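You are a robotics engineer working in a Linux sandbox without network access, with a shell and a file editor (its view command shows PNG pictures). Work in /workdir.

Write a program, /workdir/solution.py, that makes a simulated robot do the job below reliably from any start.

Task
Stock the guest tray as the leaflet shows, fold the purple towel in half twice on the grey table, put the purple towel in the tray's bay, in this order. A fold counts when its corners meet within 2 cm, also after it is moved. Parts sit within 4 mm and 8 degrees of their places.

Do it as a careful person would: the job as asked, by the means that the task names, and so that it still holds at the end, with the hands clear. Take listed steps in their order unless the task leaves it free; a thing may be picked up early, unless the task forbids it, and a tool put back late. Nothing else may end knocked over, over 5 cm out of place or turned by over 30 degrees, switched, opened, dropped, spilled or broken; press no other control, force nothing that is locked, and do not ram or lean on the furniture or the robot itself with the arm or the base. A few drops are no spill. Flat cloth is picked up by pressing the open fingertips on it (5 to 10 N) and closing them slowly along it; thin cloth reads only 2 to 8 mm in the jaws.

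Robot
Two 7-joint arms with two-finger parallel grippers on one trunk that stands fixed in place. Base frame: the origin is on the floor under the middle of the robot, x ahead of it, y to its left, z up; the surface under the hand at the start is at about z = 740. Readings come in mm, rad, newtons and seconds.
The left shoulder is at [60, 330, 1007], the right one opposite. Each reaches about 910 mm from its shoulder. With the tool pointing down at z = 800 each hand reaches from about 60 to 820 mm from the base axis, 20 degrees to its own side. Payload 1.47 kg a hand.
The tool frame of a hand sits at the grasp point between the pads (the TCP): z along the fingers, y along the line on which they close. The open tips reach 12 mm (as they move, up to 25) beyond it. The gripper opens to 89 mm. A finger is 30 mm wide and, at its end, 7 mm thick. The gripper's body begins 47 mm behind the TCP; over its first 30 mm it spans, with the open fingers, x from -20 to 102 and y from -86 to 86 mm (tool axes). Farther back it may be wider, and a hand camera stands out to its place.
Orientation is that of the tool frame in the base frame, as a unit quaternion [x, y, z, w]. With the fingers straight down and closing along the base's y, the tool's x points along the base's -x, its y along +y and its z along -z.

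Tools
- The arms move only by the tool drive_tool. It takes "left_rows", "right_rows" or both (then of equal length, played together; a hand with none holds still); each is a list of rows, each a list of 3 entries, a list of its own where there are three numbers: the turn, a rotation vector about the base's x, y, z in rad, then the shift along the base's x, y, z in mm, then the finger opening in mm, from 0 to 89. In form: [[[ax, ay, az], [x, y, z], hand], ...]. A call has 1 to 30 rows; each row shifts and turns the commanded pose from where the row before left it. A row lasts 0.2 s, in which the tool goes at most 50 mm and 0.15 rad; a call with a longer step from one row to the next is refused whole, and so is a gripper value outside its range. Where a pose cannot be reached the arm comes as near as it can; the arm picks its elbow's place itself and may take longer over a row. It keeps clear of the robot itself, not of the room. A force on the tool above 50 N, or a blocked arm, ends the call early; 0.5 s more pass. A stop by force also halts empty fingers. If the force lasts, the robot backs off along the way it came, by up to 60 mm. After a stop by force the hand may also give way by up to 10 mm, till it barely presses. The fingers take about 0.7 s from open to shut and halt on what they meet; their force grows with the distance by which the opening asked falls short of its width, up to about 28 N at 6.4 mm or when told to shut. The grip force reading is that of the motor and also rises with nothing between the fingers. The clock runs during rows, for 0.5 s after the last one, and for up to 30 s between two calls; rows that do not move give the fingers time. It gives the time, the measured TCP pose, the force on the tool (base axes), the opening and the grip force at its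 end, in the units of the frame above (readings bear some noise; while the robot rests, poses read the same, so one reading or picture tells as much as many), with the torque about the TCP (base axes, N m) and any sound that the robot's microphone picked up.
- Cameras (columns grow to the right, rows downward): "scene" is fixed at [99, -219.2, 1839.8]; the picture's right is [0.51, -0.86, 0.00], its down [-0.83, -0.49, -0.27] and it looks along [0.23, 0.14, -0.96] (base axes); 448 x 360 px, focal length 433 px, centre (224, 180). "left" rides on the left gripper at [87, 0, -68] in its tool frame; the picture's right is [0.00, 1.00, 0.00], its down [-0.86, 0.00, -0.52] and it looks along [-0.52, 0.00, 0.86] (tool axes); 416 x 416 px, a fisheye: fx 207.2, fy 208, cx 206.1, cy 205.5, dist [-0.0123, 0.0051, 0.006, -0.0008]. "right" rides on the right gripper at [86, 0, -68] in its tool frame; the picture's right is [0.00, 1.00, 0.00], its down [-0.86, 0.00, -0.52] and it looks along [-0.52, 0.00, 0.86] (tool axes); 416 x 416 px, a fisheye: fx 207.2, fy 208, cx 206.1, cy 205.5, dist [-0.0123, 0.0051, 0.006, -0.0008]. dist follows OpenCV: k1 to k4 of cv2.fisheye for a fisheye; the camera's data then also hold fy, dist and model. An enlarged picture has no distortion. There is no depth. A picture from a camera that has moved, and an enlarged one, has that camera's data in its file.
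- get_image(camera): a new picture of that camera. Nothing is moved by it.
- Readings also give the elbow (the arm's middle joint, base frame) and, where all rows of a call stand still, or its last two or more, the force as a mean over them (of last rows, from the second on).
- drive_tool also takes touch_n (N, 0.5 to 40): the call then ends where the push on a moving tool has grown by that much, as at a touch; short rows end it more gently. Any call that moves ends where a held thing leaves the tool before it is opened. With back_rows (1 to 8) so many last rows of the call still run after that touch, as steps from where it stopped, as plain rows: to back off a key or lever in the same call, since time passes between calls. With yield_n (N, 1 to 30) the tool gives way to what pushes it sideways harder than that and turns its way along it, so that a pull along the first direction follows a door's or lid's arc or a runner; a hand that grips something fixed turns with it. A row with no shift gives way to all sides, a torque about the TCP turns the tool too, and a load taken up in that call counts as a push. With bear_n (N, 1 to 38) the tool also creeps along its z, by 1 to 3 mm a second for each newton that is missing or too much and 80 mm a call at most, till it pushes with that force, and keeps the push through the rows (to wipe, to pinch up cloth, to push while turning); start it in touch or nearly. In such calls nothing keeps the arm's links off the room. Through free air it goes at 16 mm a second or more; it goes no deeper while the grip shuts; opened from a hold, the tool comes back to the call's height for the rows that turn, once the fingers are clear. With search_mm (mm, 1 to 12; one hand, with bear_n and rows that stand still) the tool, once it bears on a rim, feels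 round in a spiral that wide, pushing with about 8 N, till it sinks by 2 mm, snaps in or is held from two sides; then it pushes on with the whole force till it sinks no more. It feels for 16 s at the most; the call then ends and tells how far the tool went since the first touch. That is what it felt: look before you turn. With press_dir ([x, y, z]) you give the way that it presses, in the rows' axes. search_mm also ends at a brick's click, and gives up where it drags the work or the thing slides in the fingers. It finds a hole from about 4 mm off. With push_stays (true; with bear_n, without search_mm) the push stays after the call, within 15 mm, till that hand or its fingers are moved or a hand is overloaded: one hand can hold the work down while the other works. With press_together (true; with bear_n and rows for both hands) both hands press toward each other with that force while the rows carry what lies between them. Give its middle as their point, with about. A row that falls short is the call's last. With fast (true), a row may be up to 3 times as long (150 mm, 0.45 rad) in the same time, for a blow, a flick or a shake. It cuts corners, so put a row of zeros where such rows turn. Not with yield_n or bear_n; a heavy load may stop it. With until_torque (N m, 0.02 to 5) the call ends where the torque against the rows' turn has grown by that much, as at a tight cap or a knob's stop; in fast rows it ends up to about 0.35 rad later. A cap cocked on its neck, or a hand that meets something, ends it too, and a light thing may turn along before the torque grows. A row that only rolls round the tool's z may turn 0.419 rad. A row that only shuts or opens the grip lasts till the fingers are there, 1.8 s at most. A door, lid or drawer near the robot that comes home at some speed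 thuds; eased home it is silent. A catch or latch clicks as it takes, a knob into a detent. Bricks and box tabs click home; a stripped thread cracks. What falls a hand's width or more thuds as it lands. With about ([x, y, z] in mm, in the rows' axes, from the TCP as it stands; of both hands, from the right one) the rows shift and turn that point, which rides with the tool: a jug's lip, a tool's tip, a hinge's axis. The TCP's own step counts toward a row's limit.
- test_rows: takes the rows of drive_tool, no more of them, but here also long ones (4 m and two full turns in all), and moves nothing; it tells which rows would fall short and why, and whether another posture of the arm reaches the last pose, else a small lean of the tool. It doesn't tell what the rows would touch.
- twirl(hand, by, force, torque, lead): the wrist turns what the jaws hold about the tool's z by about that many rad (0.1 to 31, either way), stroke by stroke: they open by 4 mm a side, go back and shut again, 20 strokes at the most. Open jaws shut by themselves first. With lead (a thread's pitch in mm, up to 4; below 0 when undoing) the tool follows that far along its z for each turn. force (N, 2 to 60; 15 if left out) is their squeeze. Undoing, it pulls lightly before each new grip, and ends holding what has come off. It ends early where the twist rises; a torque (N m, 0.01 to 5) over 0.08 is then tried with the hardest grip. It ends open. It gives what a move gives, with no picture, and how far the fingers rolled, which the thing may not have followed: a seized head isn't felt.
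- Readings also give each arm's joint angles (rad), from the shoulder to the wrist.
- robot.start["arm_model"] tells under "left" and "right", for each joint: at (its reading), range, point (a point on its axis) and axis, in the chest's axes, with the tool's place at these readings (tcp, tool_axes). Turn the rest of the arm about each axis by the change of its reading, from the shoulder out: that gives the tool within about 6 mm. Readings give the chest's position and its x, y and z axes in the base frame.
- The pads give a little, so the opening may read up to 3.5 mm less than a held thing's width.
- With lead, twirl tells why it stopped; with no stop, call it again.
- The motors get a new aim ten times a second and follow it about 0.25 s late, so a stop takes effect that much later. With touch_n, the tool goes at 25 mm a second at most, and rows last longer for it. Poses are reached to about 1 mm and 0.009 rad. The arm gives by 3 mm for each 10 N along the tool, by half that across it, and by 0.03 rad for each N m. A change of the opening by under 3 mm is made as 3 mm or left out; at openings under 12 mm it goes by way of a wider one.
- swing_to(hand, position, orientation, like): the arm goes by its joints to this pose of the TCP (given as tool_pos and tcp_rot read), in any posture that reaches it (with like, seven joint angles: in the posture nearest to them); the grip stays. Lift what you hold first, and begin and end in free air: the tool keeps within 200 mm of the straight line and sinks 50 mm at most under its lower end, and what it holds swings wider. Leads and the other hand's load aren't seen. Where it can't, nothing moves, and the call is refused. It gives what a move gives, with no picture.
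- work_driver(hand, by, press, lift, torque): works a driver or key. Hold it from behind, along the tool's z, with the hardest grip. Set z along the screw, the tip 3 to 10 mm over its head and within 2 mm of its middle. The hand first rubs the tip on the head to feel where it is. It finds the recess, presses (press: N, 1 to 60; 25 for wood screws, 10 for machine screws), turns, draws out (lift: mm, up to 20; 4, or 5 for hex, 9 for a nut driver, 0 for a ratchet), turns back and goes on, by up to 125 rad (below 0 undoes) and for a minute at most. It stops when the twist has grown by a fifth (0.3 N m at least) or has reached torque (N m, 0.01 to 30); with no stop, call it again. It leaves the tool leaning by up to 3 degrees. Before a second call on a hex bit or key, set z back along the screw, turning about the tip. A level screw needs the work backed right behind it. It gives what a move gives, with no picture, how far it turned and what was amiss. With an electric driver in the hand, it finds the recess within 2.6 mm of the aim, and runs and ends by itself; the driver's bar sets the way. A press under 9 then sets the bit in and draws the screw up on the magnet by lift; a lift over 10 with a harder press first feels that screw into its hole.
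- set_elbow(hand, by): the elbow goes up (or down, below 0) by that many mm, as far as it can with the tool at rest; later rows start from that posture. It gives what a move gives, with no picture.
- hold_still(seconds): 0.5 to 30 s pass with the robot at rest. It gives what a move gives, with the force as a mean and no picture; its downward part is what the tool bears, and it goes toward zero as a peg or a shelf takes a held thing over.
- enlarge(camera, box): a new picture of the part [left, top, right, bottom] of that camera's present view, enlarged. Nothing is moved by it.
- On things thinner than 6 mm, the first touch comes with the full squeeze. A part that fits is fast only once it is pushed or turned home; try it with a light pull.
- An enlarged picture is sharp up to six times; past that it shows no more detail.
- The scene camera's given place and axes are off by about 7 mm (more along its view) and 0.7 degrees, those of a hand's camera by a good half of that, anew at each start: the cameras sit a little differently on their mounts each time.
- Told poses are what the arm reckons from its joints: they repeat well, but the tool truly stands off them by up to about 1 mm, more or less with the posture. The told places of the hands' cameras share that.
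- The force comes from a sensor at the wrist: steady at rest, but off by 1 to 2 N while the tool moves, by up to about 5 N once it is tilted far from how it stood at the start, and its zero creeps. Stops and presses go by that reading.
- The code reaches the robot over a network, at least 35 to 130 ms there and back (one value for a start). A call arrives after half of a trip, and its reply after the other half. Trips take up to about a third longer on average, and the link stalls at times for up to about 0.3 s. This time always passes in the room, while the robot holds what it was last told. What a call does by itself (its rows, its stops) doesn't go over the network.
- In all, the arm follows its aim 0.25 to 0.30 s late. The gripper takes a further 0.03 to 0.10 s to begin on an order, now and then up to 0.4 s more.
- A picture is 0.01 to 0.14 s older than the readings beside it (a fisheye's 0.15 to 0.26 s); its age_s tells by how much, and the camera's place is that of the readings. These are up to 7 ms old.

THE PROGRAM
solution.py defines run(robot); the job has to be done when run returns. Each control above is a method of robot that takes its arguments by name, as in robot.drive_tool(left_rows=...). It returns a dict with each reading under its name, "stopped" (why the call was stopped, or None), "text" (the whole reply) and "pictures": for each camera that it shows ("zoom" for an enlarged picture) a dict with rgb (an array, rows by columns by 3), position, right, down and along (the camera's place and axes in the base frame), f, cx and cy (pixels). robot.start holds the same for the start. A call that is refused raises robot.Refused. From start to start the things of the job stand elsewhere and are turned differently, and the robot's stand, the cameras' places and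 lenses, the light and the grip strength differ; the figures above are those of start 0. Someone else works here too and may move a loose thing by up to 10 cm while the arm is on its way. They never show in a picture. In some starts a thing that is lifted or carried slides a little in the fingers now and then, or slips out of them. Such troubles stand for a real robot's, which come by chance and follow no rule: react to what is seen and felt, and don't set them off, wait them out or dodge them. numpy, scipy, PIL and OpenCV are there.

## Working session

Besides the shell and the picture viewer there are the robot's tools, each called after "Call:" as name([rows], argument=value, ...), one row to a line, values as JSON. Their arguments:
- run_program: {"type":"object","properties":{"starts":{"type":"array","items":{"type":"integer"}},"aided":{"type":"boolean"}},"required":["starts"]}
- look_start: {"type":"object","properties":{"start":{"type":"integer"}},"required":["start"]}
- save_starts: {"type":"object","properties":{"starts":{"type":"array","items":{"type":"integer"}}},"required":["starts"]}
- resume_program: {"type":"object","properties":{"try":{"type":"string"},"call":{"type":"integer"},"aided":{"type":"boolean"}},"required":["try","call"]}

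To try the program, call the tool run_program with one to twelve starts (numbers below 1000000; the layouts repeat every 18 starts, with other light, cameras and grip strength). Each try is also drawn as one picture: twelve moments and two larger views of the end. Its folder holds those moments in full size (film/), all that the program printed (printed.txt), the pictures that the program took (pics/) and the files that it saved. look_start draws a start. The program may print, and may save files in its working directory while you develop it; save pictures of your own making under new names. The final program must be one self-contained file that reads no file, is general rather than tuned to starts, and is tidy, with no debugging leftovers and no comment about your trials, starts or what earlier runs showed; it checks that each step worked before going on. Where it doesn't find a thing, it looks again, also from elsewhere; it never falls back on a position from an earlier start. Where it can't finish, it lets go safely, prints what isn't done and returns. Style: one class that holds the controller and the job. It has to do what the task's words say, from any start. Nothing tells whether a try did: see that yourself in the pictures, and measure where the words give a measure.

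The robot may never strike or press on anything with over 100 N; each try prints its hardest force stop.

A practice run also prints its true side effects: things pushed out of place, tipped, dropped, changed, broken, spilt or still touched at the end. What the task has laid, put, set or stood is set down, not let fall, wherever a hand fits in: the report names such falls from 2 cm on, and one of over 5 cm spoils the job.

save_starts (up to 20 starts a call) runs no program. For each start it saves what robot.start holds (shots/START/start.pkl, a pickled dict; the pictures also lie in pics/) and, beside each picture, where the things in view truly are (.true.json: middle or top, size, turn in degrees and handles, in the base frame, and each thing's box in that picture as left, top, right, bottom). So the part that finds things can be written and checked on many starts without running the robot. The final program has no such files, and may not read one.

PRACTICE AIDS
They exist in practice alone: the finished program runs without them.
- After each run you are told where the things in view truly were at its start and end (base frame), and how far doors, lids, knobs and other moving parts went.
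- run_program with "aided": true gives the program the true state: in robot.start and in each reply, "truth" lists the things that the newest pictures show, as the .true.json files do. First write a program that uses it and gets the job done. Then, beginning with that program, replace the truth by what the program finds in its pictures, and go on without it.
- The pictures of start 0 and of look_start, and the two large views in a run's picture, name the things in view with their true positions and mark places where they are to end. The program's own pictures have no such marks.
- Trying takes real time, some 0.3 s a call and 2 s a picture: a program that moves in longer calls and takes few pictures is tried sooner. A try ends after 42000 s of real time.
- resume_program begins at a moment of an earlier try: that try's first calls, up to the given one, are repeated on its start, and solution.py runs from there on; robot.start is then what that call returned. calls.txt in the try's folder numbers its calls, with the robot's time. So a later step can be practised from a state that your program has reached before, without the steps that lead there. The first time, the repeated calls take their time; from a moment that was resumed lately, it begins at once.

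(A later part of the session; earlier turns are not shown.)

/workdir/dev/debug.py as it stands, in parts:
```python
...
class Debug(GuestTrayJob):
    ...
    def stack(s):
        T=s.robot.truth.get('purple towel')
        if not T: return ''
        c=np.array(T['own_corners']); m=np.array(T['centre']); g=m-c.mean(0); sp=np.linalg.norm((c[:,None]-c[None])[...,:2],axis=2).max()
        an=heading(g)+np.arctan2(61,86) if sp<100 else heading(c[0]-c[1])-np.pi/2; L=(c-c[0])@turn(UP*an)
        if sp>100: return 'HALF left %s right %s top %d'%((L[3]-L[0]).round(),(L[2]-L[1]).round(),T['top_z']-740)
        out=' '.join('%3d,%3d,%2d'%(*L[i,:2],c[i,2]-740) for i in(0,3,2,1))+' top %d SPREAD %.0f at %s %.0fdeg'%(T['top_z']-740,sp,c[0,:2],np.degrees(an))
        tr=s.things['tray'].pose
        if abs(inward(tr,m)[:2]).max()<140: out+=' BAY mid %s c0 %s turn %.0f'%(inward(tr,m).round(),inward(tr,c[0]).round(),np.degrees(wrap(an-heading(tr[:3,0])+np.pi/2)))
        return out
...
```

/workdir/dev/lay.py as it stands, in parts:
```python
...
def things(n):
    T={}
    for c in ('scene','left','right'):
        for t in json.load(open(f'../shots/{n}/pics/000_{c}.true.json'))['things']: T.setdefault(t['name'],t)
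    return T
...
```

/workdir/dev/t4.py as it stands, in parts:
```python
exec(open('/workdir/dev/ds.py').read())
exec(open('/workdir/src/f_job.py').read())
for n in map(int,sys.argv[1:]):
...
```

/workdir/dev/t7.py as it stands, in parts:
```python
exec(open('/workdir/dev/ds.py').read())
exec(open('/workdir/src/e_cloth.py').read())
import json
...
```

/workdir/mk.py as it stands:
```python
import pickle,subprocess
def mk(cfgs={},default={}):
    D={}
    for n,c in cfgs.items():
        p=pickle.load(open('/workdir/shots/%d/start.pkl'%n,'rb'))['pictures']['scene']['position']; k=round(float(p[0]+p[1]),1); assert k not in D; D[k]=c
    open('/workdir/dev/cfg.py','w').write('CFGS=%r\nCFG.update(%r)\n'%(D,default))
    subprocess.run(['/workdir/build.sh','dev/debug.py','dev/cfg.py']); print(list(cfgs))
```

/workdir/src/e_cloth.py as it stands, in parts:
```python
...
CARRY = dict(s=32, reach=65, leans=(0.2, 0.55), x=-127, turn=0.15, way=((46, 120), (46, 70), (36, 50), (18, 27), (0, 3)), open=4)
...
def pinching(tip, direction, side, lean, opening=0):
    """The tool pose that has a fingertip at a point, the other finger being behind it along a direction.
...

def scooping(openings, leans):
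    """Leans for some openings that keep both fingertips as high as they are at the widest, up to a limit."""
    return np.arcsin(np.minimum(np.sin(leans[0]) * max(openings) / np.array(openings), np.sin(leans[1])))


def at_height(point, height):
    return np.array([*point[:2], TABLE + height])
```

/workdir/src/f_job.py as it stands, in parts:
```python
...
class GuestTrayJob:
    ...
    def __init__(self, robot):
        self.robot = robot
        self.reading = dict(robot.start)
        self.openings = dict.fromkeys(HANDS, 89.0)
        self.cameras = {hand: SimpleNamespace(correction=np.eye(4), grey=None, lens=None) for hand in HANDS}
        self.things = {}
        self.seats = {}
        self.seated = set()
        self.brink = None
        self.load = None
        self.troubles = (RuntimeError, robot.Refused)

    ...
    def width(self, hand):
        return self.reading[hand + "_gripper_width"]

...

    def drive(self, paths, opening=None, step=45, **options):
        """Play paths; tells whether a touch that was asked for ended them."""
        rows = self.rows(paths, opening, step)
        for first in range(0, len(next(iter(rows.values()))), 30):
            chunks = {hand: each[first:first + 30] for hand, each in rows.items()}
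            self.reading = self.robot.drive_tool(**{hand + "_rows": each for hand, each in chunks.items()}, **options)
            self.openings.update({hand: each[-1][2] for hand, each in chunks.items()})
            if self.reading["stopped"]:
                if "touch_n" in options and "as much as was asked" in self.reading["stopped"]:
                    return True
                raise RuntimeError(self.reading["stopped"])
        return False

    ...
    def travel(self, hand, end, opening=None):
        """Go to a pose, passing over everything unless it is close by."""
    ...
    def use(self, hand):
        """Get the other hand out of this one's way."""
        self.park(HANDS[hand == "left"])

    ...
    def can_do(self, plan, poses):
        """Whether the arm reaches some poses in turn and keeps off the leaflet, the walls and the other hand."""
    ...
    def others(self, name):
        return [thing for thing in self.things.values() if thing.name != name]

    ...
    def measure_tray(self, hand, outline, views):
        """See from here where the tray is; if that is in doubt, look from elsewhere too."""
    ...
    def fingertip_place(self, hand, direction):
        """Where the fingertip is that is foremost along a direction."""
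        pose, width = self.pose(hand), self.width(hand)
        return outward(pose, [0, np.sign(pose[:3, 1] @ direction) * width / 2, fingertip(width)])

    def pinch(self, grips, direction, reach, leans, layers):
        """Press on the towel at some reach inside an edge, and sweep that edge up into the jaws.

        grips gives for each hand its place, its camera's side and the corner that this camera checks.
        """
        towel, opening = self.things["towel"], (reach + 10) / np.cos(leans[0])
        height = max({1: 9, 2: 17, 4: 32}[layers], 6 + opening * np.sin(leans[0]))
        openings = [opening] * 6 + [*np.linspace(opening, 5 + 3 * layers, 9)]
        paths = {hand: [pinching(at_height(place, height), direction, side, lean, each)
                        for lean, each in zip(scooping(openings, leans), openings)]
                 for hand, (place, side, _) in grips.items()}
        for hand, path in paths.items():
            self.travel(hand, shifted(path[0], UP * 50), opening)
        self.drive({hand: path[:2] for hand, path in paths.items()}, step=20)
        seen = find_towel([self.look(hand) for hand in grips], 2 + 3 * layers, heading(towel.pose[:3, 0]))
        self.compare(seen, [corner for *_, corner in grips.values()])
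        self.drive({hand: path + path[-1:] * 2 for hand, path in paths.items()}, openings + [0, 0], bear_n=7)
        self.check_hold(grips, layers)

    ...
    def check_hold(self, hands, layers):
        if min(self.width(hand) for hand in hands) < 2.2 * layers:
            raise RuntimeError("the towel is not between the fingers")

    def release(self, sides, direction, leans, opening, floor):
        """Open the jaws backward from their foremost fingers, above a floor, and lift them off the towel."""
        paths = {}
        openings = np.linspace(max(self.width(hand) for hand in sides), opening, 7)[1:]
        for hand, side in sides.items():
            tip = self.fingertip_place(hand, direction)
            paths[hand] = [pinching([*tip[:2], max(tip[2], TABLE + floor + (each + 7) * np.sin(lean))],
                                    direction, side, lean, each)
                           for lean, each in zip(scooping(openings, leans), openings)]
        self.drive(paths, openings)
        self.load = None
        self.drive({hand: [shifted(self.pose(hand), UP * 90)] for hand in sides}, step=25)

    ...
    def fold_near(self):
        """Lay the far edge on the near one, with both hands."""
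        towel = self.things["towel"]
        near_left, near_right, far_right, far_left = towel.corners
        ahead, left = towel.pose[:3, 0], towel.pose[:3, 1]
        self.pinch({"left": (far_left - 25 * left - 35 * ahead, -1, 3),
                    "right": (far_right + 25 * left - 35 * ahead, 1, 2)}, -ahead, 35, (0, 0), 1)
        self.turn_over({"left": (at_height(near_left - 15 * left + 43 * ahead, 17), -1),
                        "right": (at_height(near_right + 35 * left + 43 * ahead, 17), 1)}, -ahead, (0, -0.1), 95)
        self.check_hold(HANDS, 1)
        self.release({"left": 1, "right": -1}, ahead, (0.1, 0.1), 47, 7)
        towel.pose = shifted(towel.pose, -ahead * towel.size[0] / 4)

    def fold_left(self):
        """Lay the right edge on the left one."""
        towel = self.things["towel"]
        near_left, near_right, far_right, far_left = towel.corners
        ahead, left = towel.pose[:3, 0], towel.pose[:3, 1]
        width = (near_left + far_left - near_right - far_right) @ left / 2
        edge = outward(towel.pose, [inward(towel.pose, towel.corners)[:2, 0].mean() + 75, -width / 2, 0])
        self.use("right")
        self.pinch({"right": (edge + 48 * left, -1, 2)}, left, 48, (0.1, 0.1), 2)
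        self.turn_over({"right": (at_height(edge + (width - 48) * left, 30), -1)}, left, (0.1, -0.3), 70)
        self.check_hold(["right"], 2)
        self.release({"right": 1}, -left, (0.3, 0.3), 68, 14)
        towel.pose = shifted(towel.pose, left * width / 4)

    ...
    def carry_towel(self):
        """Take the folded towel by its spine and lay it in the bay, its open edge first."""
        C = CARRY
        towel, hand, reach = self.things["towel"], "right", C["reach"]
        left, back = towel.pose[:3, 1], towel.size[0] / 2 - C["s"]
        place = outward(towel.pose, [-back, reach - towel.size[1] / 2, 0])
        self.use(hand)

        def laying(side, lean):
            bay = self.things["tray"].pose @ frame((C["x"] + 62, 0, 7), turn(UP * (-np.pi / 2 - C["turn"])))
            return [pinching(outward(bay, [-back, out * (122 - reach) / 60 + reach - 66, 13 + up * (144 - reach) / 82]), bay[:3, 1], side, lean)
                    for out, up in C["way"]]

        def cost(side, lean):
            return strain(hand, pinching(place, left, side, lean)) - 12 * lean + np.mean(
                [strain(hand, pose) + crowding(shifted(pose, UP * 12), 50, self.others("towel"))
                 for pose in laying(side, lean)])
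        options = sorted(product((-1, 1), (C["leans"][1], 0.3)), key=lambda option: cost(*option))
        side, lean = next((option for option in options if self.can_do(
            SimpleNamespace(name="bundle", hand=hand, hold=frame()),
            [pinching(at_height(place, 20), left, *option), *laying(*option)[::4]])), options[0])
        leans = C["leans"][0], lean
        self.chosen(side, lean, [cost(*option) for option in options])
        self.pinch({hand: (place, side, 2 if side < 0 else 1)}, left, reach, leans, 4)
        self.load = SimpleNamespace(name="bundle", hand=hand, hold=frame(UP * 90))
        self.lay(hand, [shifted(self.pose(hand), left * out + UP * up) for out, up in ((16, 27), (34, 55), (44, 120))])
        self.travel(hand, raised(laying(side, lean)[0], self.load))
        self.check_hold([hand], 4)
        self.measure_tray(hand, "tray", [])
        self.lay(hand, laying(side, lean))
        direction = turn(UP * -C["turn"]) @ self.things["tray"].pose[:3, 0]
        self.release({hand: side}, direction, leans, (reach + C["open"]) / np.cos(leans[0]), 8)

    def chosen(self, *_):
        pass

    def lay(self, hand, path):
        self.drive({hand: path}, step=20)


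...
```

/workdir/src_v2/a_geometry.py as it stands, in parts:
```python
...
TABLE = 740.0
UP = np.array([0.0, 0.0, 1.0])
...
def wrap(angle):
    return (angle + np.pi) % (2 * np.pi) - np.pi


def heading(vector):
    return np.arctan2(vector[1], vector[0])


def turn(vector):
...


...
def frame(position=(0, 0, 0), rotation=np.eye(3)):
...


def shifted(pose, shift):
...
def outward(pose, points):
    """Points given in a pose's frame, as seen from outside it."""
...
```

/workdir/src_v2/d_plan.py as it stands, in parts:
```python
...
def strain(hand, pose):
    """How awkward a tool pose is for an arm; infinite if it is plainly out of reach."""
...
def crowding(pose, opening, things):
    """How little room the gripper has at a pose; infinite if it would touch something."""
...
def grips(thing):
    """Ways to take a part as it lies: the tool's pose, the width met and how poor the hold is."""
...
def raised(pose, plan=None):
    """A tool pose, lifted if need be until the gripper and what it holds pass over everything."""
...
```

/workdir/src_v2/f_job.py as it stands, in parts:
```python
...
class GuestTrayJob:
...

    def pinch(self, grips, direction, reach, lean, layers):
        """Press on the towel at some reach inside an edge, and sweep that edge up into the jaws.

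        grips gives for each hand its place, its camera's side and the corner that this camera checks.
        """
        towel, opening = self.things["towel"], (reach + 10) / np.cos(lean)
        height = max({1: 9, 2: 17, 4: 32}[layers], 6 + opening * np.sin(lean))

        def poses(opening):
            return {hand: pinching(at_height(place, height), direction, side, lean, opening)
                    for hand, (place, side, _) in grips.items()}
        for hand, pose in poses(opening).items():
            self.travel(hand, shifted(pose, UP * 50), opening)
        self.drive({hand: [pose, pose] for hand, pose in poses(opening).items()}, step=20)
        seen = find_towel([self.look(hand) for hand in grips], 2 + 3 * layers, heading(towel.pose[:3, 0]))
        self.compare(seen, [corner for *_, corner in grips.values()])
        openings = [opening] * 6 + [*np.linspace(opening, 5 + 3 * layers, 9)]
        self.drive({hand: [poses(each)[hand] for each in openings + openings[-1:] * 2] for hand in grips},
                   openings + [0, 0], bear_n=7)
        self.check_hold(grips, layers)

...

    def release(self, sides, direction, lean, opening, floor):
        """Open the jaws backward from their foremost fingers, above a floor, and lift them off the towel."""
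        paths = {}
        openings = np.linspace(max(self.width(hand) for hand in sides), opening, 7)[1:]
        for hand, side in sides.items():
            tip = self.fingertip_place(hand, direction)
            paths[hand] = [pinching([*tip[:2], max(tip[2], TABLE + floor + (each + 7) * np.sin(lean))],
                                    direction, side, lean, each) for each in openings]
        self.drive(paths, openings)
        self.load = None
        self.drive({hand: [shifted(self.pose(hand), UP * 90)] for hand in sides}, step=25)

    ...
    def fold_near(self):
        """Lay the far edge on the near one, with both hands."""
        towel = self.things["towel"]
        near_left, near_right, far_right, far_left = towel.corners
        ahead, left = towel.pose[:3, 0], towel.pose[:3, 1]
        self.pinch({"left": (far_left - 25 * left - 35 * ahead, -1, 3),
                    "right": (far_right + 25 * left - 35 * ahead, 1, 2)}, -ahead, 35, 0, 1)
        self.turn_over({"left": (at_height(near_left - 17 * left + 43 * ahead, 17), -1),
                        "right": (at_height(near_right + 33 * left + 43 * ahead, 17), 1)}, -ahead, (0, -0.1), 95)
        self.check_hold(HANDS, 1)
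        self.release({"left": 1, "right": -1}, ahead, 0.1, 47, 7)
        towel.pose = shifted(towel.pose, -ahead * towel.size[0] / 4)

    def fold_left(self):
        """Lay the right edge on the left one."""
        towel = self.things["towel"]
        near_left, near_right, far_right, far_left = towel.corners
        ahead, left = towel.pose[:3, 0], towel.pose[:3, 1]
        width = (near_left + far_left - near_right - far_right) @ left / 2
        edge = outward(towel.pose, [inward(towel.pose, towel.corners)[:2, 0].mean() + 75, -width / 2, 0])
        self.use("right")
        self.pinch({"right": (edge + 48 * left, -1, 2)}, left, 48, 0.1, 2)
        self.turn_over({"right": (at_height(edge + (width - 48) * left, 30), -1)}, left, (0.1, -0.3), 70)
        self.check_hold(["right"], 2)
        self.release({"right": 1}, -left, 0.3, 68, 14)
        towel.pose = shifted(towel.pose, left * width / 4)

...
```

```bash
cd /workdir && cp -r src src_v3 && python3 - <<'E'
import re
p='src/f_job.py'; s=open(p).read()
s=s.replace('''    def drive(self, paths, opening=None, step=45, **options):
        """Play paths; tells whether a touch that was asked for ended them."""''','''    def drive(self, paths, opening=None, step=45, awaited="as much as was asked", **options):
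        """Play paths; tells whether an awaited stop, such as a touch, ended them."""''')
s=s.replace('''                if "touch_n" in options and "as much as was asked" in self.reading["stopped"]:''','''                if awaited in self.reading["stopped"]:''')
a=s.index('    def pinch(self'); b=s.index('        for hand, path in paths.items():\n            self.travel(hand, shifted(path[0]')
s=s[:a]+'''    def pinch(self, grips, direction, reach, lean, layers):
        """Press on the towel at some reach inside an edge, and sweep that edge up into the jaws.

        grips gives for each hand its place, its camera's side and the corner that this camera checks.
        """
        towel, opening = self.things["towel"], (reach + 10) / np.cos(lean)
        height = max({1: 9, 2: 17, 4: 32}[layers], 6 + opening * np.sin(lean))
        openings = [opening] * 6 + [*np.linspace(opening, 5 + 3 * layers, 9)]
        paths = {hand: [pinching(at_height(place, height), direction, side, lean, each) for each in openings]
                 for hand, (place, side, _) in grips.items()}
'''+s[b:]
a=s.index('    def release(self'); b=s.index('        self.load = None\n        self.drive({hand: [shifted(self.pose(hand), UP * 90)]')
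s=s[:a]+'''    def release(self, sides, direction, lean, opening, floor):
        """Open the jaws backward from their foremost fingers, above a floor, and lift them off the towel."""
        paths = {}
        openings = np.linspace(max(self.width(hand) for hand in sides), opening, 7)[1:]
        for hand, side in sides.items():
            tip = self.fingertip_place(hand, direction)
            paths[hand] = [pinching([*tip[:2], max(tip[2], TABLE + floor + (each + 7) * np.sin(lean))],
                                    direction, side, lean, each) for each in openings]
        if self.drive(paths, openings, awaited="left the tool"):
            self.drive({hand: path[-1:] * 3 for hand, path in paths.items()}, opening, step=15)
'''+s[b:]
s=s.replace('-ahead, 35, (0, 0), 1)','-ahead, 35, 0, 1)').replace('ahead, (0.1, 0.1), 47, 7)','ahead, 0.1, 47, 7)').replace('left, 48, (0.1, 0.1), 2)','left, 48, 0.1, 2)').replace('-left, (0.3, 0.3), 68, 14)','-left, 0.3, 68, 14)').replace('(width - 48) * left, 30)','(width - 52) * left, 30)')
a=s.index('        C = CARRY'); b=s.index('    def chosen(self')
s=s[:a]+'''        C = CARRY
        towel, hand, reach, lean = self.things["towel"], "right", C["reach"], C["lean"]
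        left, back = towel.pose[:3, 1], towel.size[0] / 2 - C["s"]
        place = outward(towel.pose, [-back, reach - towel.size[1] / 2, 0])
        self.use(hand)

        def laying(side, limit):
            bay = self.things["tray"].pose @ frame((C["x"], C["y"], 20), turn(UP * -C["facing"] * np.pi / 2))
            return [pinching(outward(bay, [-back + C["pivot"] * (1 - np.cos(yaw)), out, up]), turn(UP * -yaw) @ bay[:3, 1], side, min(each, limit))
                    for out, up, yaw, each in C["way"]]

        def cost(side, limit):
            return strain(hand, pinching(place, left, side, lean)) - 12 * limit + np.mean(
                [strain(hand, pose) + crowding(shifted(pose, UP * 12), 30, self.others("towel"))
                 for pose in laying(side, limit)])
        options = sorted(product((-1, 1), (0.55, 0.3)), key=lambda option: cost(*option))
        side, limit = next((option for option in options if self.can_do(
            SimpleNamespace(name="bundle", hand=hand, hold=frame()),
            [pinching(at_height(place, 20), left, option[0], lean), laying(*option)[0], laying(*option)[-1]])), options[0])
        self.chosen(side, limit, [cost(*option) for option in options])
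        self.pinch({hand: (place, side, 2 if side < 0 else 1)}, left, reach, lean, 4)
        self.load = SimpleNamespace(name="bundle", hand=hand, hold=frame(UP * 90))
        self.drive({hand: [shifted(self.pose(hand), left * out + UP * up) for out, up in ((16, 27), (34, 55), (44, 120))]}, step=20)
        self.travel(hand, raised(laying(side, limit)[0], self.load))
        self.check_hold([hand], 4)
        self.measure_tray(hand, "tray", [])
        self.lay(hand, laying(side, limit))
        direction = turn(UP * -C["way"][-1][2]) @ self.things["tray"].pose[:3, 0] * C["facing"]
        self.release({hand: side}, direction, min(C["way"][-1][3], limit), C["open"], 8)

'''+s[b:]
open(p,'w').write(s)
p='src/e_cloth.py'; s=open(p).read()
s=re.sub(r'CARRY = .*\n','CARRY = dict(s=31, reach=64, lean=0.25, facing=-1, x=-57, y=-15, pivot=0, open=68, way=())\n',s)
a=s.index('def scooping'); b=s.index('def at_height'); s=s[:a]+s[b:]
open(p,'w').write(s)
p='dev/debug.py'; s=open(p).read()
s=s.replace("np.degrees(wrap(an-heading(tr[:3,0])+np.pi/2)))","np.degrees(wrap(an-heading(tr[:3,0])+CARRY['facing']*np.pi/2)))")
open(p,'w').write(s)
E
cat > exp1.py <<'E'
from mk import mk
def B(way,**k): return dict(towel=1,watch=1,carry=dict(facing=-1,way=way,**k))
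def A(way,**k): return dict(towel=1,watch=1,carry=dict(facing=1,way=way,**{'x':-66,'y':10,**k}))
b1=((105,120,.15,.2),(105,62,.15,.2),(70,52,.15,.2),(40,35,.15,.2),(15,15,.15,.15),(0,3,.15,.15))
b2=((105,120,.7,.2),(105,62,.7,.2),(70,52,.5,.2),(40,35,.3,.2),(15,15,.2,.15),(0,3,.15,.15))
b3=((80,120,.4,.3),(80,66,.4,.3),(58,48,.3,.3),(35,28,.25,.25),(15,13,.2,.2),(0,3,.15,.15))
a1=((78,120,.15,.5),(78,72,.15,.5),(58,52,.15,.5),(35,28,.15,.45),(0,3,.15,.25))
mk({17:B(b1),35:B(b1),12:B(b1),53:B(b2,pivot=140),71:B(b2,pivot=140),14:B(b2,pivot=140),89:B(b3,pivot=140),3:B(b3,pivot=140),107:A(a1),125:A(a1),10:A(a1),13:A(a1)})
E
python3 exp1.py
```

```text
1652 solution.py
[17, 35, 12, 53, 71, 14, 89, 3, 107, 125, 10, 13]
```

Call:
run_program(starts=[17,35,12,53,71,14,89,3,107,125,10,13], aided=true)

```text
start 17: the program ran to its end; ended at 197 s after 93 calls; force stops 0; side effects: none; picture: runs/026_start17/film.png
truly, at the start (base frame, mm): bamboo guest tray middle [460.0, -461.0, 752.0], turned 6.0 degrees; white soap dish middle [328.0, 403.0, 758.0], turned 161.0 degrees; bamboo soap rack middle [476.0, 386.0, 753.0], turned 23.0 degrees; orange guest soap middle [392.0, 319.0, 762.0], turned 168.0 degrees; blue tooth mug middle [471.0, 238.0, 790.0], turned -79.0 degrees; green guest bottle middle [473.0, 168.0, 790.0], turned -174.0 degrees; pink guest bottle middle [319.0, 116.0, 754.0], turned 102.0 degrees; yellow guest bottle middle [413.0, 167.0, 790.0], turned 47.0 degrees; purple towel middle [490.0, -85.0, 743.0], its own corners [[314.0, 37.0, 743.0], [318.0, -211.0, 743.0], [660.0, -202.0, 744.0], [661.0, 38.0, 748.0]], 100% lying open; grey table top [695.0, -70.0, 740.0], turned -90.0 degrees; tray's bay top [406.0, -466.0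, 747.0], turned 6.0 degrees; toiletries board middle [416.0, 288.0, 744.0], turned -79.0 degrees; guest tray leaflet middle [760.0, -120.0, 873.0], turned -90.0 degrees
truly, at the end (base frame, mm): bamboo guest tray middle [460.0, -461.0, 752.0], turned 6.0 degrees; white soap dish middle [328.0, 403.0, 758.0], turned 161.0 degrees; bamboo soap rack middle [476.0, 386.0, 753.0], turned 23.0 degrees; orange guest soap middle [392.0, 319.0, 762.0], turned 168.0 degrees; blue tooth mug middle [471.0, 238.0, 790.0], turned -79.0 degrees; green guest bottle middle [473.0, 168.0, 790.0], turned -174.0 degrees; pink guest bottle middle [319.0, 116.0, 754.0], turned 102.0 degrees; yellow guest bottle middle [413.0, 167.0, 790.0], turned 47.0 degrees; purple towel middle [389.0, -499.0, 766.0], its own corners [[343.0, -576.0, 750.0], [353.0, -566.0, 772.0], [340.0, -576.0, 761.0], [343.0, -573.0, 756.0]], 23% lying open; grey table top [695.0, -70.0, 740.0], turned -90.0 degrees; tray's bay top [406.0, -466.0, 747.0], turned 6.0 degrees; toiletries board middle [416.0, 288.0, 744.0], turned -79.0 degrees

start 35: the program ran to its end; ended at 294 s after 147 calls; force stops 0; side effects: none; picture: runs/026_start35/film.png
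truly, at the start (base frame, mm): bamboo guest tray middle [460.0, -461.0, 752.0], turned 6.0 degrees; white soap dish middle [328.0, 403.0, 758.0], turned 161.0 degrees; bamboo soap rack middle [476.0, 386.0, 753.0], turned 23.0 degrees; orange guest soap middle [392.0, 319.0, 762.0], turned 168.0 degrees; blue tooth mug middle [471.0, 238.0, 790.0], turned -79.0 degrees; green guest bottle middle [473.0, 168.0, 790.0], turned -174.0 degrees; pink guest bottle middle [319.0, 116.0, 754.0], turned 102.0 degrees; yellow guest bottle middle [413.0, 167.0, 790.0], turned 47.0 degrees; purple towel middle [490.0, -85.0, 743.0], its own corners [[314.0, 37.0, 743.0], [318.0, -211.0, 743.0], [660.0, -202.0, 744.0], [661.0, 38.0, 748.0]], 100% lying open; grey table top [695.0, -70.0, 740.0], turned -90.0 degrees; tray's bay top [406.0, -466.0, 747.0], turned 6.0 degrees; toiletries board middle [416.0, 288.0, 744.0], turned -79.0 degrees; guest tray leaflet middle [760.0, -120.0, 873.0], turned -90.0 degrees
truly, at the end (base frame, mm): bamboo guest tray middle [460.0, -461.0, 752.0], turned 6.0 degrees; white soap dish middle [328.0, 403.0, 758.0], turned 161.0 degrees; bamboo soap rack middle [476.0, 386.0, 753.0], turned 23.0 degrees; orange guest soap middle [392.0, 319.0, 762.0], turned 168.0 degrees; blue tooth mug middle [471.0, 238.0, 790.0], turned -79.0 degrees; green guest bottle middle [473.0, 168.0, 790.0], turned -174.0 degrees; pink guest bottle middle [319.0, 116.0, 754.0], turned 102.0 degrees; yellow guest bottle middle [413.0, 167.0, 790.0], turned 47.0 degrees; purple towel middle [352.0, -492.0, 770.0], its own corners [[432.0, -515.0, 752.0], [432.0, -529.0, 781.0], [430.0, -540.0, 758.0], [433.0, -532.0, 751.0]], 25% lying open; grey table top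 [695.0, -70.0, 740.0], turned -90.0 degrees; tray's bay top [406.0, -466.0, 747.0], turned 6.0 degrees; toiletries board middle [416.0, 288.0, 744.0], turned -79.0 degrees
Not done: put the towel in the bay (the towel is not stowed: the towel has moved).

start 12: the program ran to its end; ended at 194 s after 93 calls; force stops 0; side effects: none; picture: runs/026_start12/film.png
truly, at the start (base frame, mm): bamboo guest tray middle [409.0, -391.0, 752.0], turned -85.0 degrees; white soap dish middle [305.0, 396.0, 758.0], turned 70.0 degrees; bamboo soap rack middle [406.0, 278.0, 753.0], turned -92.0 degrees; orange guest soap middle [279.0, 142.0, 762.0], turned -169.0 degrees; blue tooth mug middle [399.0, 184.0, 790.0], turned -92.0 degrees; green guest bottle middle [279.0, 231.0, 790.0], turned -77.0 degrees; pink guest bottle middle [361.0, 118.0, 790.0], turned 56.0 degrees; yellow guest bottle middle [410.0, 435.0, 754.0], turned -5.0 degrees; purple towel middle [439.0, -49.0, 743.0], its own corners [[266.0, 75.0, 743.0], [266.0, -173.0, 743.0], [608.0, -169.0, 743.0], [612.0, 72.0, 749.0]], 100% lying open; grey table top [645.0, -70.0, 740.0], turned -90.0 degrees; tray's bay top [404.0, -337.0, 747.0], turned -85.0 degrees; toiletries board middle [357.0, 245.0, 744.0], turned -92.0 degrees; guest tray leaflet middle [710.0, -120.0, 873.0], turned -90.0 degrees
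truly, at the end (base frame, mm): bamboo guest tray middle [409.0, -391.0, 752.0], turned -85.0 degrees; white soap dish middle [305.0, 396.0, 758.0], turned 70.0 degrees; bamboo soap rack middle [406.0, 278.0, 753.0], turned -92.0 degrees; orange guest soap middle [279.0, 142.0, 762.0], turned -169.0 degrees; blue tooth mug middle [399.0, 184.0, 790.0], turned -92.0 degrees; green guest bottle middle [279.0, 231.0, 790.0], turned -77.0 degrees; pink guest bottle middle [361.0, 118.0, 790.0], turned 56.0 degrees; yellow guest bottle middle [410.0, 435.0, 754.0], turned -5.0 degrees; purple towel middle [374.0, -320.0, 766.0], its own corners [[297.0, -280.0, 750.0], [306.0, -285.0, 771.0], [295.0, -276.0, 760.0], [302.0, -272.0, 755.0]], 22% lying open; grey table top [645.0, -70.0, 740.0], turned -90.0 degrees; tray's bay top [404.0, -337.0, 747.0], turned -85.0 degrees; toiletries board middle [357.0, 245.0, 744.0], turned -92.0 degrees

start 53: the program ran to its end; ended at 198 s after 93 calls; force stops 0; side effects: none; picture: runs/026_start53/film.png
truly, at the start (base frame, mm): bamboo guest tray middle [460.0, -461.0, 752.0], turned 6.0 degrees; white soap dish middle [328.0, 403.0, 758.0], turned 161.0 degrees; bamboo soap rack middle [476.0, 386.0, 753.0], turned 23.0 degrees; orange guest soap middle [392.0, 319.0, 762.0], turned 168.0 degrees; blue tooth mug middle [471.0, 238.0, 790.0], turned -79.0 degrees; green guest bottle middle [473.0, 168.0, 790.0], turned -174.0 degrees; pink guest bottle middle [319.0, 116.0, 754.0], turned 102.0 degrees; yellow guest bottle middle [413.0, 167.0, 790.0], turned 47.0 degrees; purple towel middle [490.0, -85.0, 743.0], its own corners [[314.0, 37.0, 743.0], [318.0, -211.0, 743.0], [660.0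, -202.0, 744.0], [661.0, 38.0, 748.0]], 100% lying open; grey table top [695.0, -70.0, 740.0], turned -90.0 degrees; tray's bay top [406.0, -466.0, 747.0], turned 6.0 degrees; toiletries board middle [416.0, 288.0, 744.0], turned -79.0 degrees
truly, at the end (base frame, mm): bamboo guest tray middle [460.0, -461.0, 752.0], turned 6.0 degrees; white soap dish middle [328.0, 403.0, 758.0], turned 161.0 degrees; orange guest soap middle [392.0, 319.0, 762.0], turned 168.0 degrees; blue tooth mug middle [471.0, 238.0, 790.0], turned -79.0 degrees; green guest bottle middle [473.0, 168.0, 790.0], turned -174.0 degrees; pink guest bottle middle [319.0, 116.0, 754.0], turned 102.0 degrees; yellow guest bottle middle [413.0, 167.0, 790.0], turned 47.0 degrees; purple towel middle [393.0, -491.0, 764.0], its own corners [[334.0, -564.0, 750.0], [346.0, -557.0, 771.0], [334.0, -569.0, 761.0], [336.0, -566.0, 756.0]], 23% lying open; grey table top [695.0, -70.0, 740.0], turned -90.0 degrees; tray's bay top [406.0, -466.0, 747.0], turned 6.0 degrees; toiletries board middle [416.0, 288.0, 744.0], turned -79.0 degrees

start 71: the program ran to its end; ended at 194 s after 93 calls; force stops 0; side effects: none; picture: runs/026_start71/film.png
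truly, at the start (base frame, mm): bamboo guest tray middle [460.0, -461.0, 752.0], turned 6.0 degrees; white soap dish middle [328.0, 403.0, 758.0], turned 161.0 degrees; bamboo soap rack middle [476.0, 386.0, 753.0], turned 23.0 degrees; orange guest soap middle [392.0, 319.0, 762.0], turned 168.0 degrees; blue tooth mug middle [471.0, 238.0, 790.0], turned -79.0 degrees; green guest bottle middle [473.0, 168.0, 790.0], turned -174.0 degrees; pink guest bottle middle [319.0, 116.0, 754.0], turned 102.0 degrees; yellow guest bottle middle [413.0, 167.0, 790.0], turned 47.0 degrees; purple towel middle [490.0, -85.0, 743.0], its own corners [[314.0, 37.0, 743.0], [318.0, -211.0, 743.0], [660.0, -202.0, 744.0], [661.0, 38.0, 748.0]], 100% lying open; grey table top [695.0, -70.0, 740.0], turned -90.0 degrees; tray's bay top [406.0, -466.0, 747.0], turned 6.0 degrees; toiletries board middle [416.0, 288.0, 744.0], turned -79.0 degrees; guest tray leaflet middle [760.0, -120.0, 873.0], turned -90.0 degrees
truly, at the end (base frame, mm): bamboo guest tray middle [460.0, -461.0, 752.0], turned 6.0 degrees; white soap dish middle [328.0, 403.0, 758.0], turned 161.0 degrees; bamboo soap rack middle [476.0, 386.0, 753.0], turned 23.0 degrees; orange guest soap middle [392.0, 319.0, 762.0], turned 168.0 degrees; blue tooth mug middle [471.0, 238.0, 790.0], turned -79.0 degrees; green guest bottle middle [473.0, 168.0, 790.0], turned -174.0 degrees; pink guest bottle middle [319.0, 116.0, 754.0], turned 102.0 degrees; yellow guest bottle middle [413.0, 167.0, 790.0], turned 47.0 degrees; purple towel middle [397.0, -497.0, 766.0], its own corners [[349.0, -566.0, 750.0], [354.0, -568.0, 772.0], [342.0, -570.0, 761.0], [344.0, -563.0, 755.0]], 21% lying open; grey table top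 [695.0, -70.0, 740.0], turned -90.0 degrees; tray's bay top [406.0, -466.0, 747.0], turned 6.0 degrees; toiletries board middle [416.0, 288.0, 744.0], turned -79.0 degrees

start 14: the program ran to its end; ended at 202 s after 93 calls; force stops 0; side effects: none; picture: runs/026_start14/film.png
truly, at the start (base frame, mm): bamboo guest tray middle [429.0, -344.0, 752.0], turned -104.0 degrees; white soap dish middle [301.0, 403.0, 758.0], turned -65.0 degrees; bamboo soap rack middle [439.0, 322.0, 750.0], turned -93.0 degrees; orange guest soap middle [351.0, 281.0, 762.0], turned 32.0 degrees; blue tooth mug middle [395.0, 200.0, 790.0], turned -90.0 degrees; green guest bottle middle [335.0, 204.0, 790.0], turned -14.0 degrees; pink guest bottle middle [381.0, 125.0, 790.0], turned -70.0 degrees; yellow guest bottle middle [482.0, 122.0, 754.0], turned 90.0 degrees; purple towel middle [438.0, -35.0, 743.0], its own corners [[271.0, 98.0, 743.0], [259.0, -150.0, 743.0], [602.0, -163.0, 743.0], [616.0, 77.0, 753.0]], 100% lying open; grey table top [645.0, -70.0, 740.0], turned -90.0 degrees; tray's bay top [442.0, -291.0, 747.0], turned -104.0 degrees; toiletries board middle [350.0, 260.0, 744.0], turned -90.0 degrees; guest tray leaflet middle [711.0, -104.0, 873.0], turned -90.0 degrees
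truly, at the end (base frame, mm): bamboo guest tray middle [429.0, -344.0, 752.0], turned -104.0 degrees; white soap dish middle [301.0, 403.0, 758.0], turned -65.0 degrees; bamboo soap rack middle [439.0, 322.0, 750.0], turned -93.0 degrees; orange guest soap middle [351.0, 281.0, 762.0], turned 32.0 degrees; blue tooth mug middle [395.0, 200.0, 790.0], turned -90.0 degrees; green guest bottle middle [335.0, 204.0, 790.0], turned -14.0 degrees; pink guest bottle middle [381.0, 125.0, 790.0], turned -70.0 degrees; yellow guest bottle middle [482.0, 122.0, 754.0], turned 90.0 degrees; purple towel middle [418.0, -267.0, 766.0], its own corners [[355.0, -195.0, 750.0], [362.0, -208.0, 773.0], [361.0, -194.0, 761.0], [360.0, -194.0, 756.0]], 22% lying open; grey table top [645.0, -70.0, 740.0], turned -90.0 degrees; tray's bay top [442.0, -291.0, 747.0], turned -104.0 degrees; toiletries board middle [350.0, 260.0, 744.0], turned -90.0 degrees

start 89: the program ran to its end; ended at 197 s after 93 calls; force stops 0; side effects: none; picture: runs/026_start89/film.png
truly, at the start (base frame, mm): bamboo guest tray middle [461.0, -461.0, 752.0], turned 6.0 degrees; white soap dish middle [327.0, 403.0, 758.0], turned 161.0 degrees; bamboo soap rack middle [476.0, 386.0, 753.0], turned 23.0 degrees; orange guest soap middle [392.0, 319.0, 762.0], turned 168.0 degrees; blue tooth mug middle [471.0, 238.0, 790.0], turned -79.0 degrees; green guest bottle middle [473.0, 168.0, 790.0], turned -174.0 degrees; pink guest bottle middle [319.0, 117.0, 754.0], turned 102.0 degrees; yellow guest bottle middle [413.0, 167.0, 790.0], turned 47.0 degrees; purple towel middle [490.0, -85.0, 743.0], its own corners [[314.0, 37.0, 743.0], [319.0, -211.0, 743.0], [660.0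, -202.0, 744.0], [661.0, 38.0, 748.0]], 100% lying open; grey table top [695.0, -70.0, 740.0], turned -90.0 degrees; tray's bay top [406.0, -466.0, 747.0], turned 6.0 degrees; toiletries board middle [416.0, 288.0, 744.0], turned -79.0 degrees; guest tray leaflet middle [760.0, -120.0, 873.0], turned -90.0 degrees
truly, at the end (base frame, mm): bamboo guest tray middle [461.0, -461.0, 752.0], turned 6.0 degrees; white soap dish middle [327.0, 403.0, 758.0], turned 161.0 degrees; bamboo soap rack middle [476.0, 386.0, 753.0], turned 23.0 degrees; orange guest soap middle [392.0, 319.0, 762.0], turned 168.0 degrees; blue tooth mug middle [471.0, 238.0, 790.0], turned -79.0 degrees; green guest bottle middle [473.0, 168.0, 790.0], turned -174.0 degrees; pink guest bottle middle [319.0, 117.0, 754.0], turned 102.0 degrees; yellow guest bottle middle [413.0, 167.0, 790.0], turned 47.0 degrees; purple towel middle [396.0, -494.0, 765.0], its own corners [[334.0, -565.0, 760.0], [354.0, -562.0, 785.0], [337.0, -567.0, 773.0], [344.0, -556.0, 758.0]], 23% lying open; grey table top [695.0, -70.0, 740.0], turned -90.0 degrees; tray's bay top [406.0, -466.0, 747.0], turned 6.0 degrees; toiletries board middle [416.0, 288.0, 744.0], turned -79.0 degrees

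start 3: the program ran to its end; ended at 206 s after 97 calls; force stops 0; side effects: none; picture: runs/026_start3/film.png
truly, at the start (base frame, mm): bamboo guest tray middle [410.0, -400.0, 752.0], turned 61.0 degrees; white soap dish middle [412.0, 488.0, 758.0], turned 86.0 degrees; bamboo soap rack middle [403.0, 376.0, 753.0], turned -84.0 degrees; orange guest soap middle [320.0, 336.0, 762.0], turned 154.0 degrees; blue tooth mug middle [410.0, 281.0, 790.0], turned -84.0 degrees; green guest bottle middle [295.0, 434.0, 790.0], turned 158.0 degrees; pink guest bottle middle [343.0, 239.0, 790.0], turned 56.0 degrees; yellow guest bottle middle [440.0, 211.0, 790.0], turned -11.0 degrees; purple towel middle [443.0, 58.0, 744.0], its own corners [[267.0, 177.0, 751.0], [273.0, -70.0, 743.0], [614.0, -57.0, 752.0], [612.0, 184.0, 750.0]], 100% lying open; grey table top [645.0, 30.0, 740.0], turned -90.0 degrees; tray's bay top [383.0, -447.0, 747.0], turned 61.0 degrees; toiletries board middle [359.0, 336.0, 744.0], turned -84.0 degrees; guest tray leaflet middle [710.0, -20.0, 873.0], turned -90.0 degrees
truly, at the end (base frame, mm): bamboo guest tray middle [410.0, -400.0, 752.0], turned 61.0 degrees; white soap dish middle [412.0, 488.0, 758.0], turned 86.0 degrees; bamboo soap rack middle [403.0, 376.0, 753.0], turned -84.0 degrees; orange guest soap middle [320.0, 336.0, 762.0], turned 154.0 degrees; blue tooth mug middle [410.0, 281.0, 790.0], turned -84.0 degrees; green guest bottle middle [295.0, 434.0, 790.0], turned 158.0 degrees; pink guest bottle middle [343.0, 239.0, 790.0], turned 56.0 degrees; yellow guest bottle middle [440.0, 211.0, 790.0], turned -11.0 degrees; purple towel middle [409.0, -476.0, 770.0], its own corners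 [[451.0, -554.0, 750.0], [441.0, -545.0, 770.0], [452.0, -549.0, 762.0], [443.0, -561.0, 755.0]], 20% lying open; grey table top [645.0, 30.0, 740.0], turned -90.0 degrees; tray's bay top [383.0, -447.0, 747.0], turned 61.0 degrees; toiletries board middle [359.0, 336.0, 744.0], turned -84.0 degrees

start 107: the program ran to its end; ended at 259 s after 113 calls; force stops 0; side effects: none; picture: runs/026_start107/film.png
truly, at the start (base frame, mm): bamboo guest tray middle [461.0, -461.0, 752.0], turned 6.0 degrees; white soap dish middle [327.0, 403.0, 758.0], turned 161.0 degrees; bamboo soap rack middle [476.0, 386.0, 753.0], turned 23.0 degrees; orange guest soap middle [392.0, 319.0, 762.0], turned 168.0 degrees; blue tooth mug middle [471.0, 238.0, 790.0], turned -79.0 degrees; green guest bottle middle [473.0, 168.0, 790.0], turned -174.0 degrees; pink guest bottle middle [319.0, 117.0, 754.0], turned 102.0 degrees; yellow guest bottle middle [413.0, 167.0, 790.0], turned 47.0 degrees; purple towel middle [490.0, -85.0, 743.0], its own corners [[314.0, 37.0, 743.0], [319.0, -211.0, 743.0], [660.0, -202.0, 744.0], [661.0, 38.0, 748.0]], 100% lying open; grey table top [695.0, -70.0, 740.0], turned -90.0 degrees; tray's bay top [406.0, -466.0, 747.0], turned 6.0 degrees; toiletries board middle [416.0, 288.0, 744.0], turned -79.0 degrees; guest tray leaflet middle [760.0, -120.0, 873.0], turned -90.0 degrees
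truly, at the end (base frame, mm): bamboo guest tray middle [461.0, -461.0, 752.0], turned 6.0 degrees; white soap dish middle [327.0, 403.0, 758.0], turned 161.0 degrees; bamboo soap rack middle [476.0, 386.0, 753.0], turned 23.0 degrees; orange guest soap middle [392.0, 319.0, 762.0], turned 168.0 degrees; blue tooth mug middle [471.0, 238.0, 790.0], turned -79.0 degrees; green guest bottle middle [473.0, 168.0, 790.0], turned -174.0 degrees; pink guest bottle middle [319.0, 117.0, 754.0], turned 102.0 degrees; yellow guest bottle middle [413.0, 167.0, 790.0], turned 47.0 degrees; purple towel middle [366.0, -17.0, 752.0], its own corners [[282.0, 35.0, 743.0], [293.0, 40.0, 764.0], [289.0, 50.0, 753.0], [284.0, 44.0, 748.0]], 27% lying open; grey table top [695.0, -70.0, 740.0], turned -90.0 degrees; tray's bay top [406.0, -466.0, 747.0], turned 6.0 degrees; toiletries board middle [416.0, 288.0, 744.0], turned -79.0 degrees
Not done: put the towel in the bay (the towel is not stowed: the towel has moved).

start 125: the program ran to its end; ended at 193 s after 91 calls; force stops 0; side effects: none; picture: runs/026_start125/film.png
truly, at the start (base frame, mm): bamboo guest tray middle [460.0, -461.0, 752.0], turned 6.0 degrees; white soap dish middle [328.0, 403.0, 758.0], turned 161.0 degrees; bamboo soap rack middle [476.0, 386.0, 753.0], turned 23.0 degrees; orange guest soap middle [392.0, 319.0, 762.0], turned 168.0 degrees; blue tooth mug middle [471.0, 238.0, 790.0], turned -79.0 degrees; green guest bottle middle [473.0, 168.0, 790.0], turned -174.0 degrees; pink guest bottle middle [319.0, 116.0, 754.0], turned 102.0 degrees; yellow guest bottle middle [413.0, 167.0, 790.0], turned 47.0 degrees; purple towel middle [490.0, -85.0, 743.0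], its own corners [[314.0, 37.0, 743.0], [318.0, -211.0, 743.0], [660.0, -202.0, 744.0], [661.0, 38.0, 748.0]], 100% lying open; grey table top [695.0, -70.0, 740.0], turned -90.0 degrees; tray's bay top [406.0, -466.0, 747.0], turned 6.0 degrees; toiletries board middle [416.0, 288.0, 744.0], turned -79.0 degrees; guest tray leaflet middle [760.0, -120.0, 873.0], turned -90.0 degrees
truly, at the end (base frame, mm): bamboo guest tray middle [459.0, -461.0, 752.0], turned 6.0 degrees; white soap dish middle [328.0, 403.0, 758.0], turned 161.0 degrees; bamboo soap rack middle [476.0, 386.0, 753.0], turned 23.0 degrees; orange guest soap middle [392.0, 319.0, 762.0], turned 168.0 degrees; blue tooth mug middle [471.0, 238.0, 790.0], turned -79.0 degrees; green guest bottle middle [473.0, 168.0, 790.0], turned -174.0 degrees; pink guest bottle middle [319.0, 116.0, 754.0], turned 102.0 degrees; yellow guest bottle middle [413.0, 167.0, 790.0], turned 47.0 degrees; purple towel middle [410.0, -441.0, 764.0], its own corners [[460.0, -356.0, 750.0], [446.0, -370.0, 772.0], [462.0, -364.0, 762.0], [460.0, -363.0, 756.0]], 23% lying open; grey table top [695.0, -70.0, 740.0], turned -90.0 degrees; tray's bay top [405.0, -467.0, 747.0], turned 6.0 degrees; toiletries board middle [416.0, 288.0, 744.0], turned -79.0 degrees

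start 10: the program ran to its end; ended at 197 s after 92 calls; force stops 0; side effects: none; picture: runs/026_start10/film.png
truly, at the start (base frame, mm): bamboo guest tray middle [416.0, -436.0, 752.0], turned 75.0 degrees; white soap dish middle [344.0, 412.0, 758.0], turned -80.0 degrees; bamboo soap rack middle [437.0, 260.0, 750.0], turned -82.0 degrees; orange guest soap middle [324.0, 309.0, 762.0], turned -34.0 degrees; blue tooth mug middle [384.0, 145.0, 790.0], turned -79.0 degrees; green guest bottle middle [327.0, 207.0, 790.0], turned 3.0 degrees; pink guest bottle middle [409.0, 363.0, 790.0], turned -84.0 degrees; yellow guest bottle middle [288.0, 143.0, 790.0], turned 59.0 degrees; purple towel middle [436.0, -33.0, 744.0], its own corners [[269.0, 100.0, 743.0], [257.0, -147.0, 743.0], [598.0, -162.0, 749.0], [613.0, 79.0, 756.0]], 100% lying open; grey table top [645.0, -70.0, 740.0], turned -90.0 degrees; tray's bay top [402.0, -489.0, 747.0], turned 75.0 degrees; guest tray leaflet middle [695.0, -173.0, 873.0], turned -90.0 degrees; toiletries board middle [350.0, 260.0, 744.0], turned -90.0 degrees
truly, at the end (base frame, mm): bamboo guest tray middle [416.0, -437.0, 752.0], turned 75.0 degrees; white soap dish middle [344.0, 412.0, 758.0], turned -80.0 degrees; bamboo soap rack middle [437.0, 260.0, 750.0], turned -82.0 degrees; orange guest soap middle [324.0, 309.0, 762.0], turned -34.0 degrees; blue tooth mug middle [384.0, 145.0, 790.0], turned -79.0 degrees; green guest bottle middle [327.0, 207.0, 790.0], turned 3.0 degrees; pink guest bottle middle [409.0, 363.0, 790.0], turned -84.0 degrees; yellow guest bottle middle [288.0, 143.0, 790.0], turned 59.0 degrees; purple towel middle [379.0, -472.0, 767.0], its own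 corners [[312.0, -412.0, 750.0], [324.0, -417.0, 776.0], [315.0, -414.0, 762.0], [323.0, -404.0, 756.0]], 21% lying open; grey table top [645.0, -70.0, 740.0], turned -90.0 degrees; tray's bay top [402.0, -489.0, 747.0], turned 75.0 degrees; toiletries board middle [350.0, 260.0, 744.0], turned -90.0 degrees

start 13: the program ran to its end; ended at 203 s after 91 calls; force stops 0; side effects: none; picture: runs/026_start13/film.png
truly, at the start (base frame, mm): bamboo guest tray middle [399.0, -321.0, 752.0], turned 96.0 degrees; white soap dish middle [332.0, 475.0, 758.0], turned 3.0 degrees; bamboo soap rack middle [429.0, 415.0, 753.0], turned -178.0 degrees; orange guest soap middle [266.0, 397.0, 761.0], turned 0.0 degrees; blue tooth mug middle [406.0, 307.0, 790.0], turned -87.0 degrees; green guest bottle middle [488.0, 526.0, 754.0], turned 99.0 degrees; pink guest bottle middle [326.0, 275.0, 790.0], turned 137.0 degrees; yellow guest bottle middle [289.0, 220.0, 790.0], turned 34.0 degrees; purple towel middle [451.0, 50.0, 744.0], its own corners [[276.0, 173.0, 743.0], [279.0, -75.0, 743.0], [617.0, -68.0, 757.0], [618.0, 173.0, 760.0]], 100% lying open; grey table top [645.0, 30.0, 740.0], turned -90.0 degrees; tray's bay top [405.0, -375.0, 747.0], turned 96.0 degrees; toiletries board middle [358.0, 364.0, 744.0], turned -87.0 degrees; guest tray leaflet middle [710.0, -20.0, 873.0], turned -90.0 degrees
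truly, at the end (base frame, mm): bamboo guest tray middle [399.0, -321.0, 752.0], turned 96.0 degrees; white soap dish middle [332.0, 475.0, 758.0], turned 3.0 degrees; bamboo soap rack middle [429.0, 415.0, 753.0], turned -178.0 degrees; orange guest soap middle [266.0, 397.0, 761.0], turned 0.0 degrees; blue tooth mug middle [406.0, 307.0, 790.0], turned -87.0 degrees; green guest bottle middle [488.0, 526.0, 754.0], turned 99.0 degrees; pink guest bottle middle [326.0, 275.0, 790.0], turned 137.0 degrees; yellow guest bottle middle [289.0, 220.0, 790.0], turned 34.0 degrees; purple towel middle [379.0, -370.0, 766.0], its own corners [[300.0, -322.0, 750.0], [304.0, -335.0, 773.0], [300.0, -320.0, 760.0], [305.0, -327.0, 756.0]], 21% lying open; grey table top [645.0, 30.0, 740.0], turned -90.0 degrees; tray's bay top [405.0, -376.0, 747.0], turned 96.0 degrees; toiletries board middle [358.0, 364.0, 744.0], turned -87.0 degrees
```

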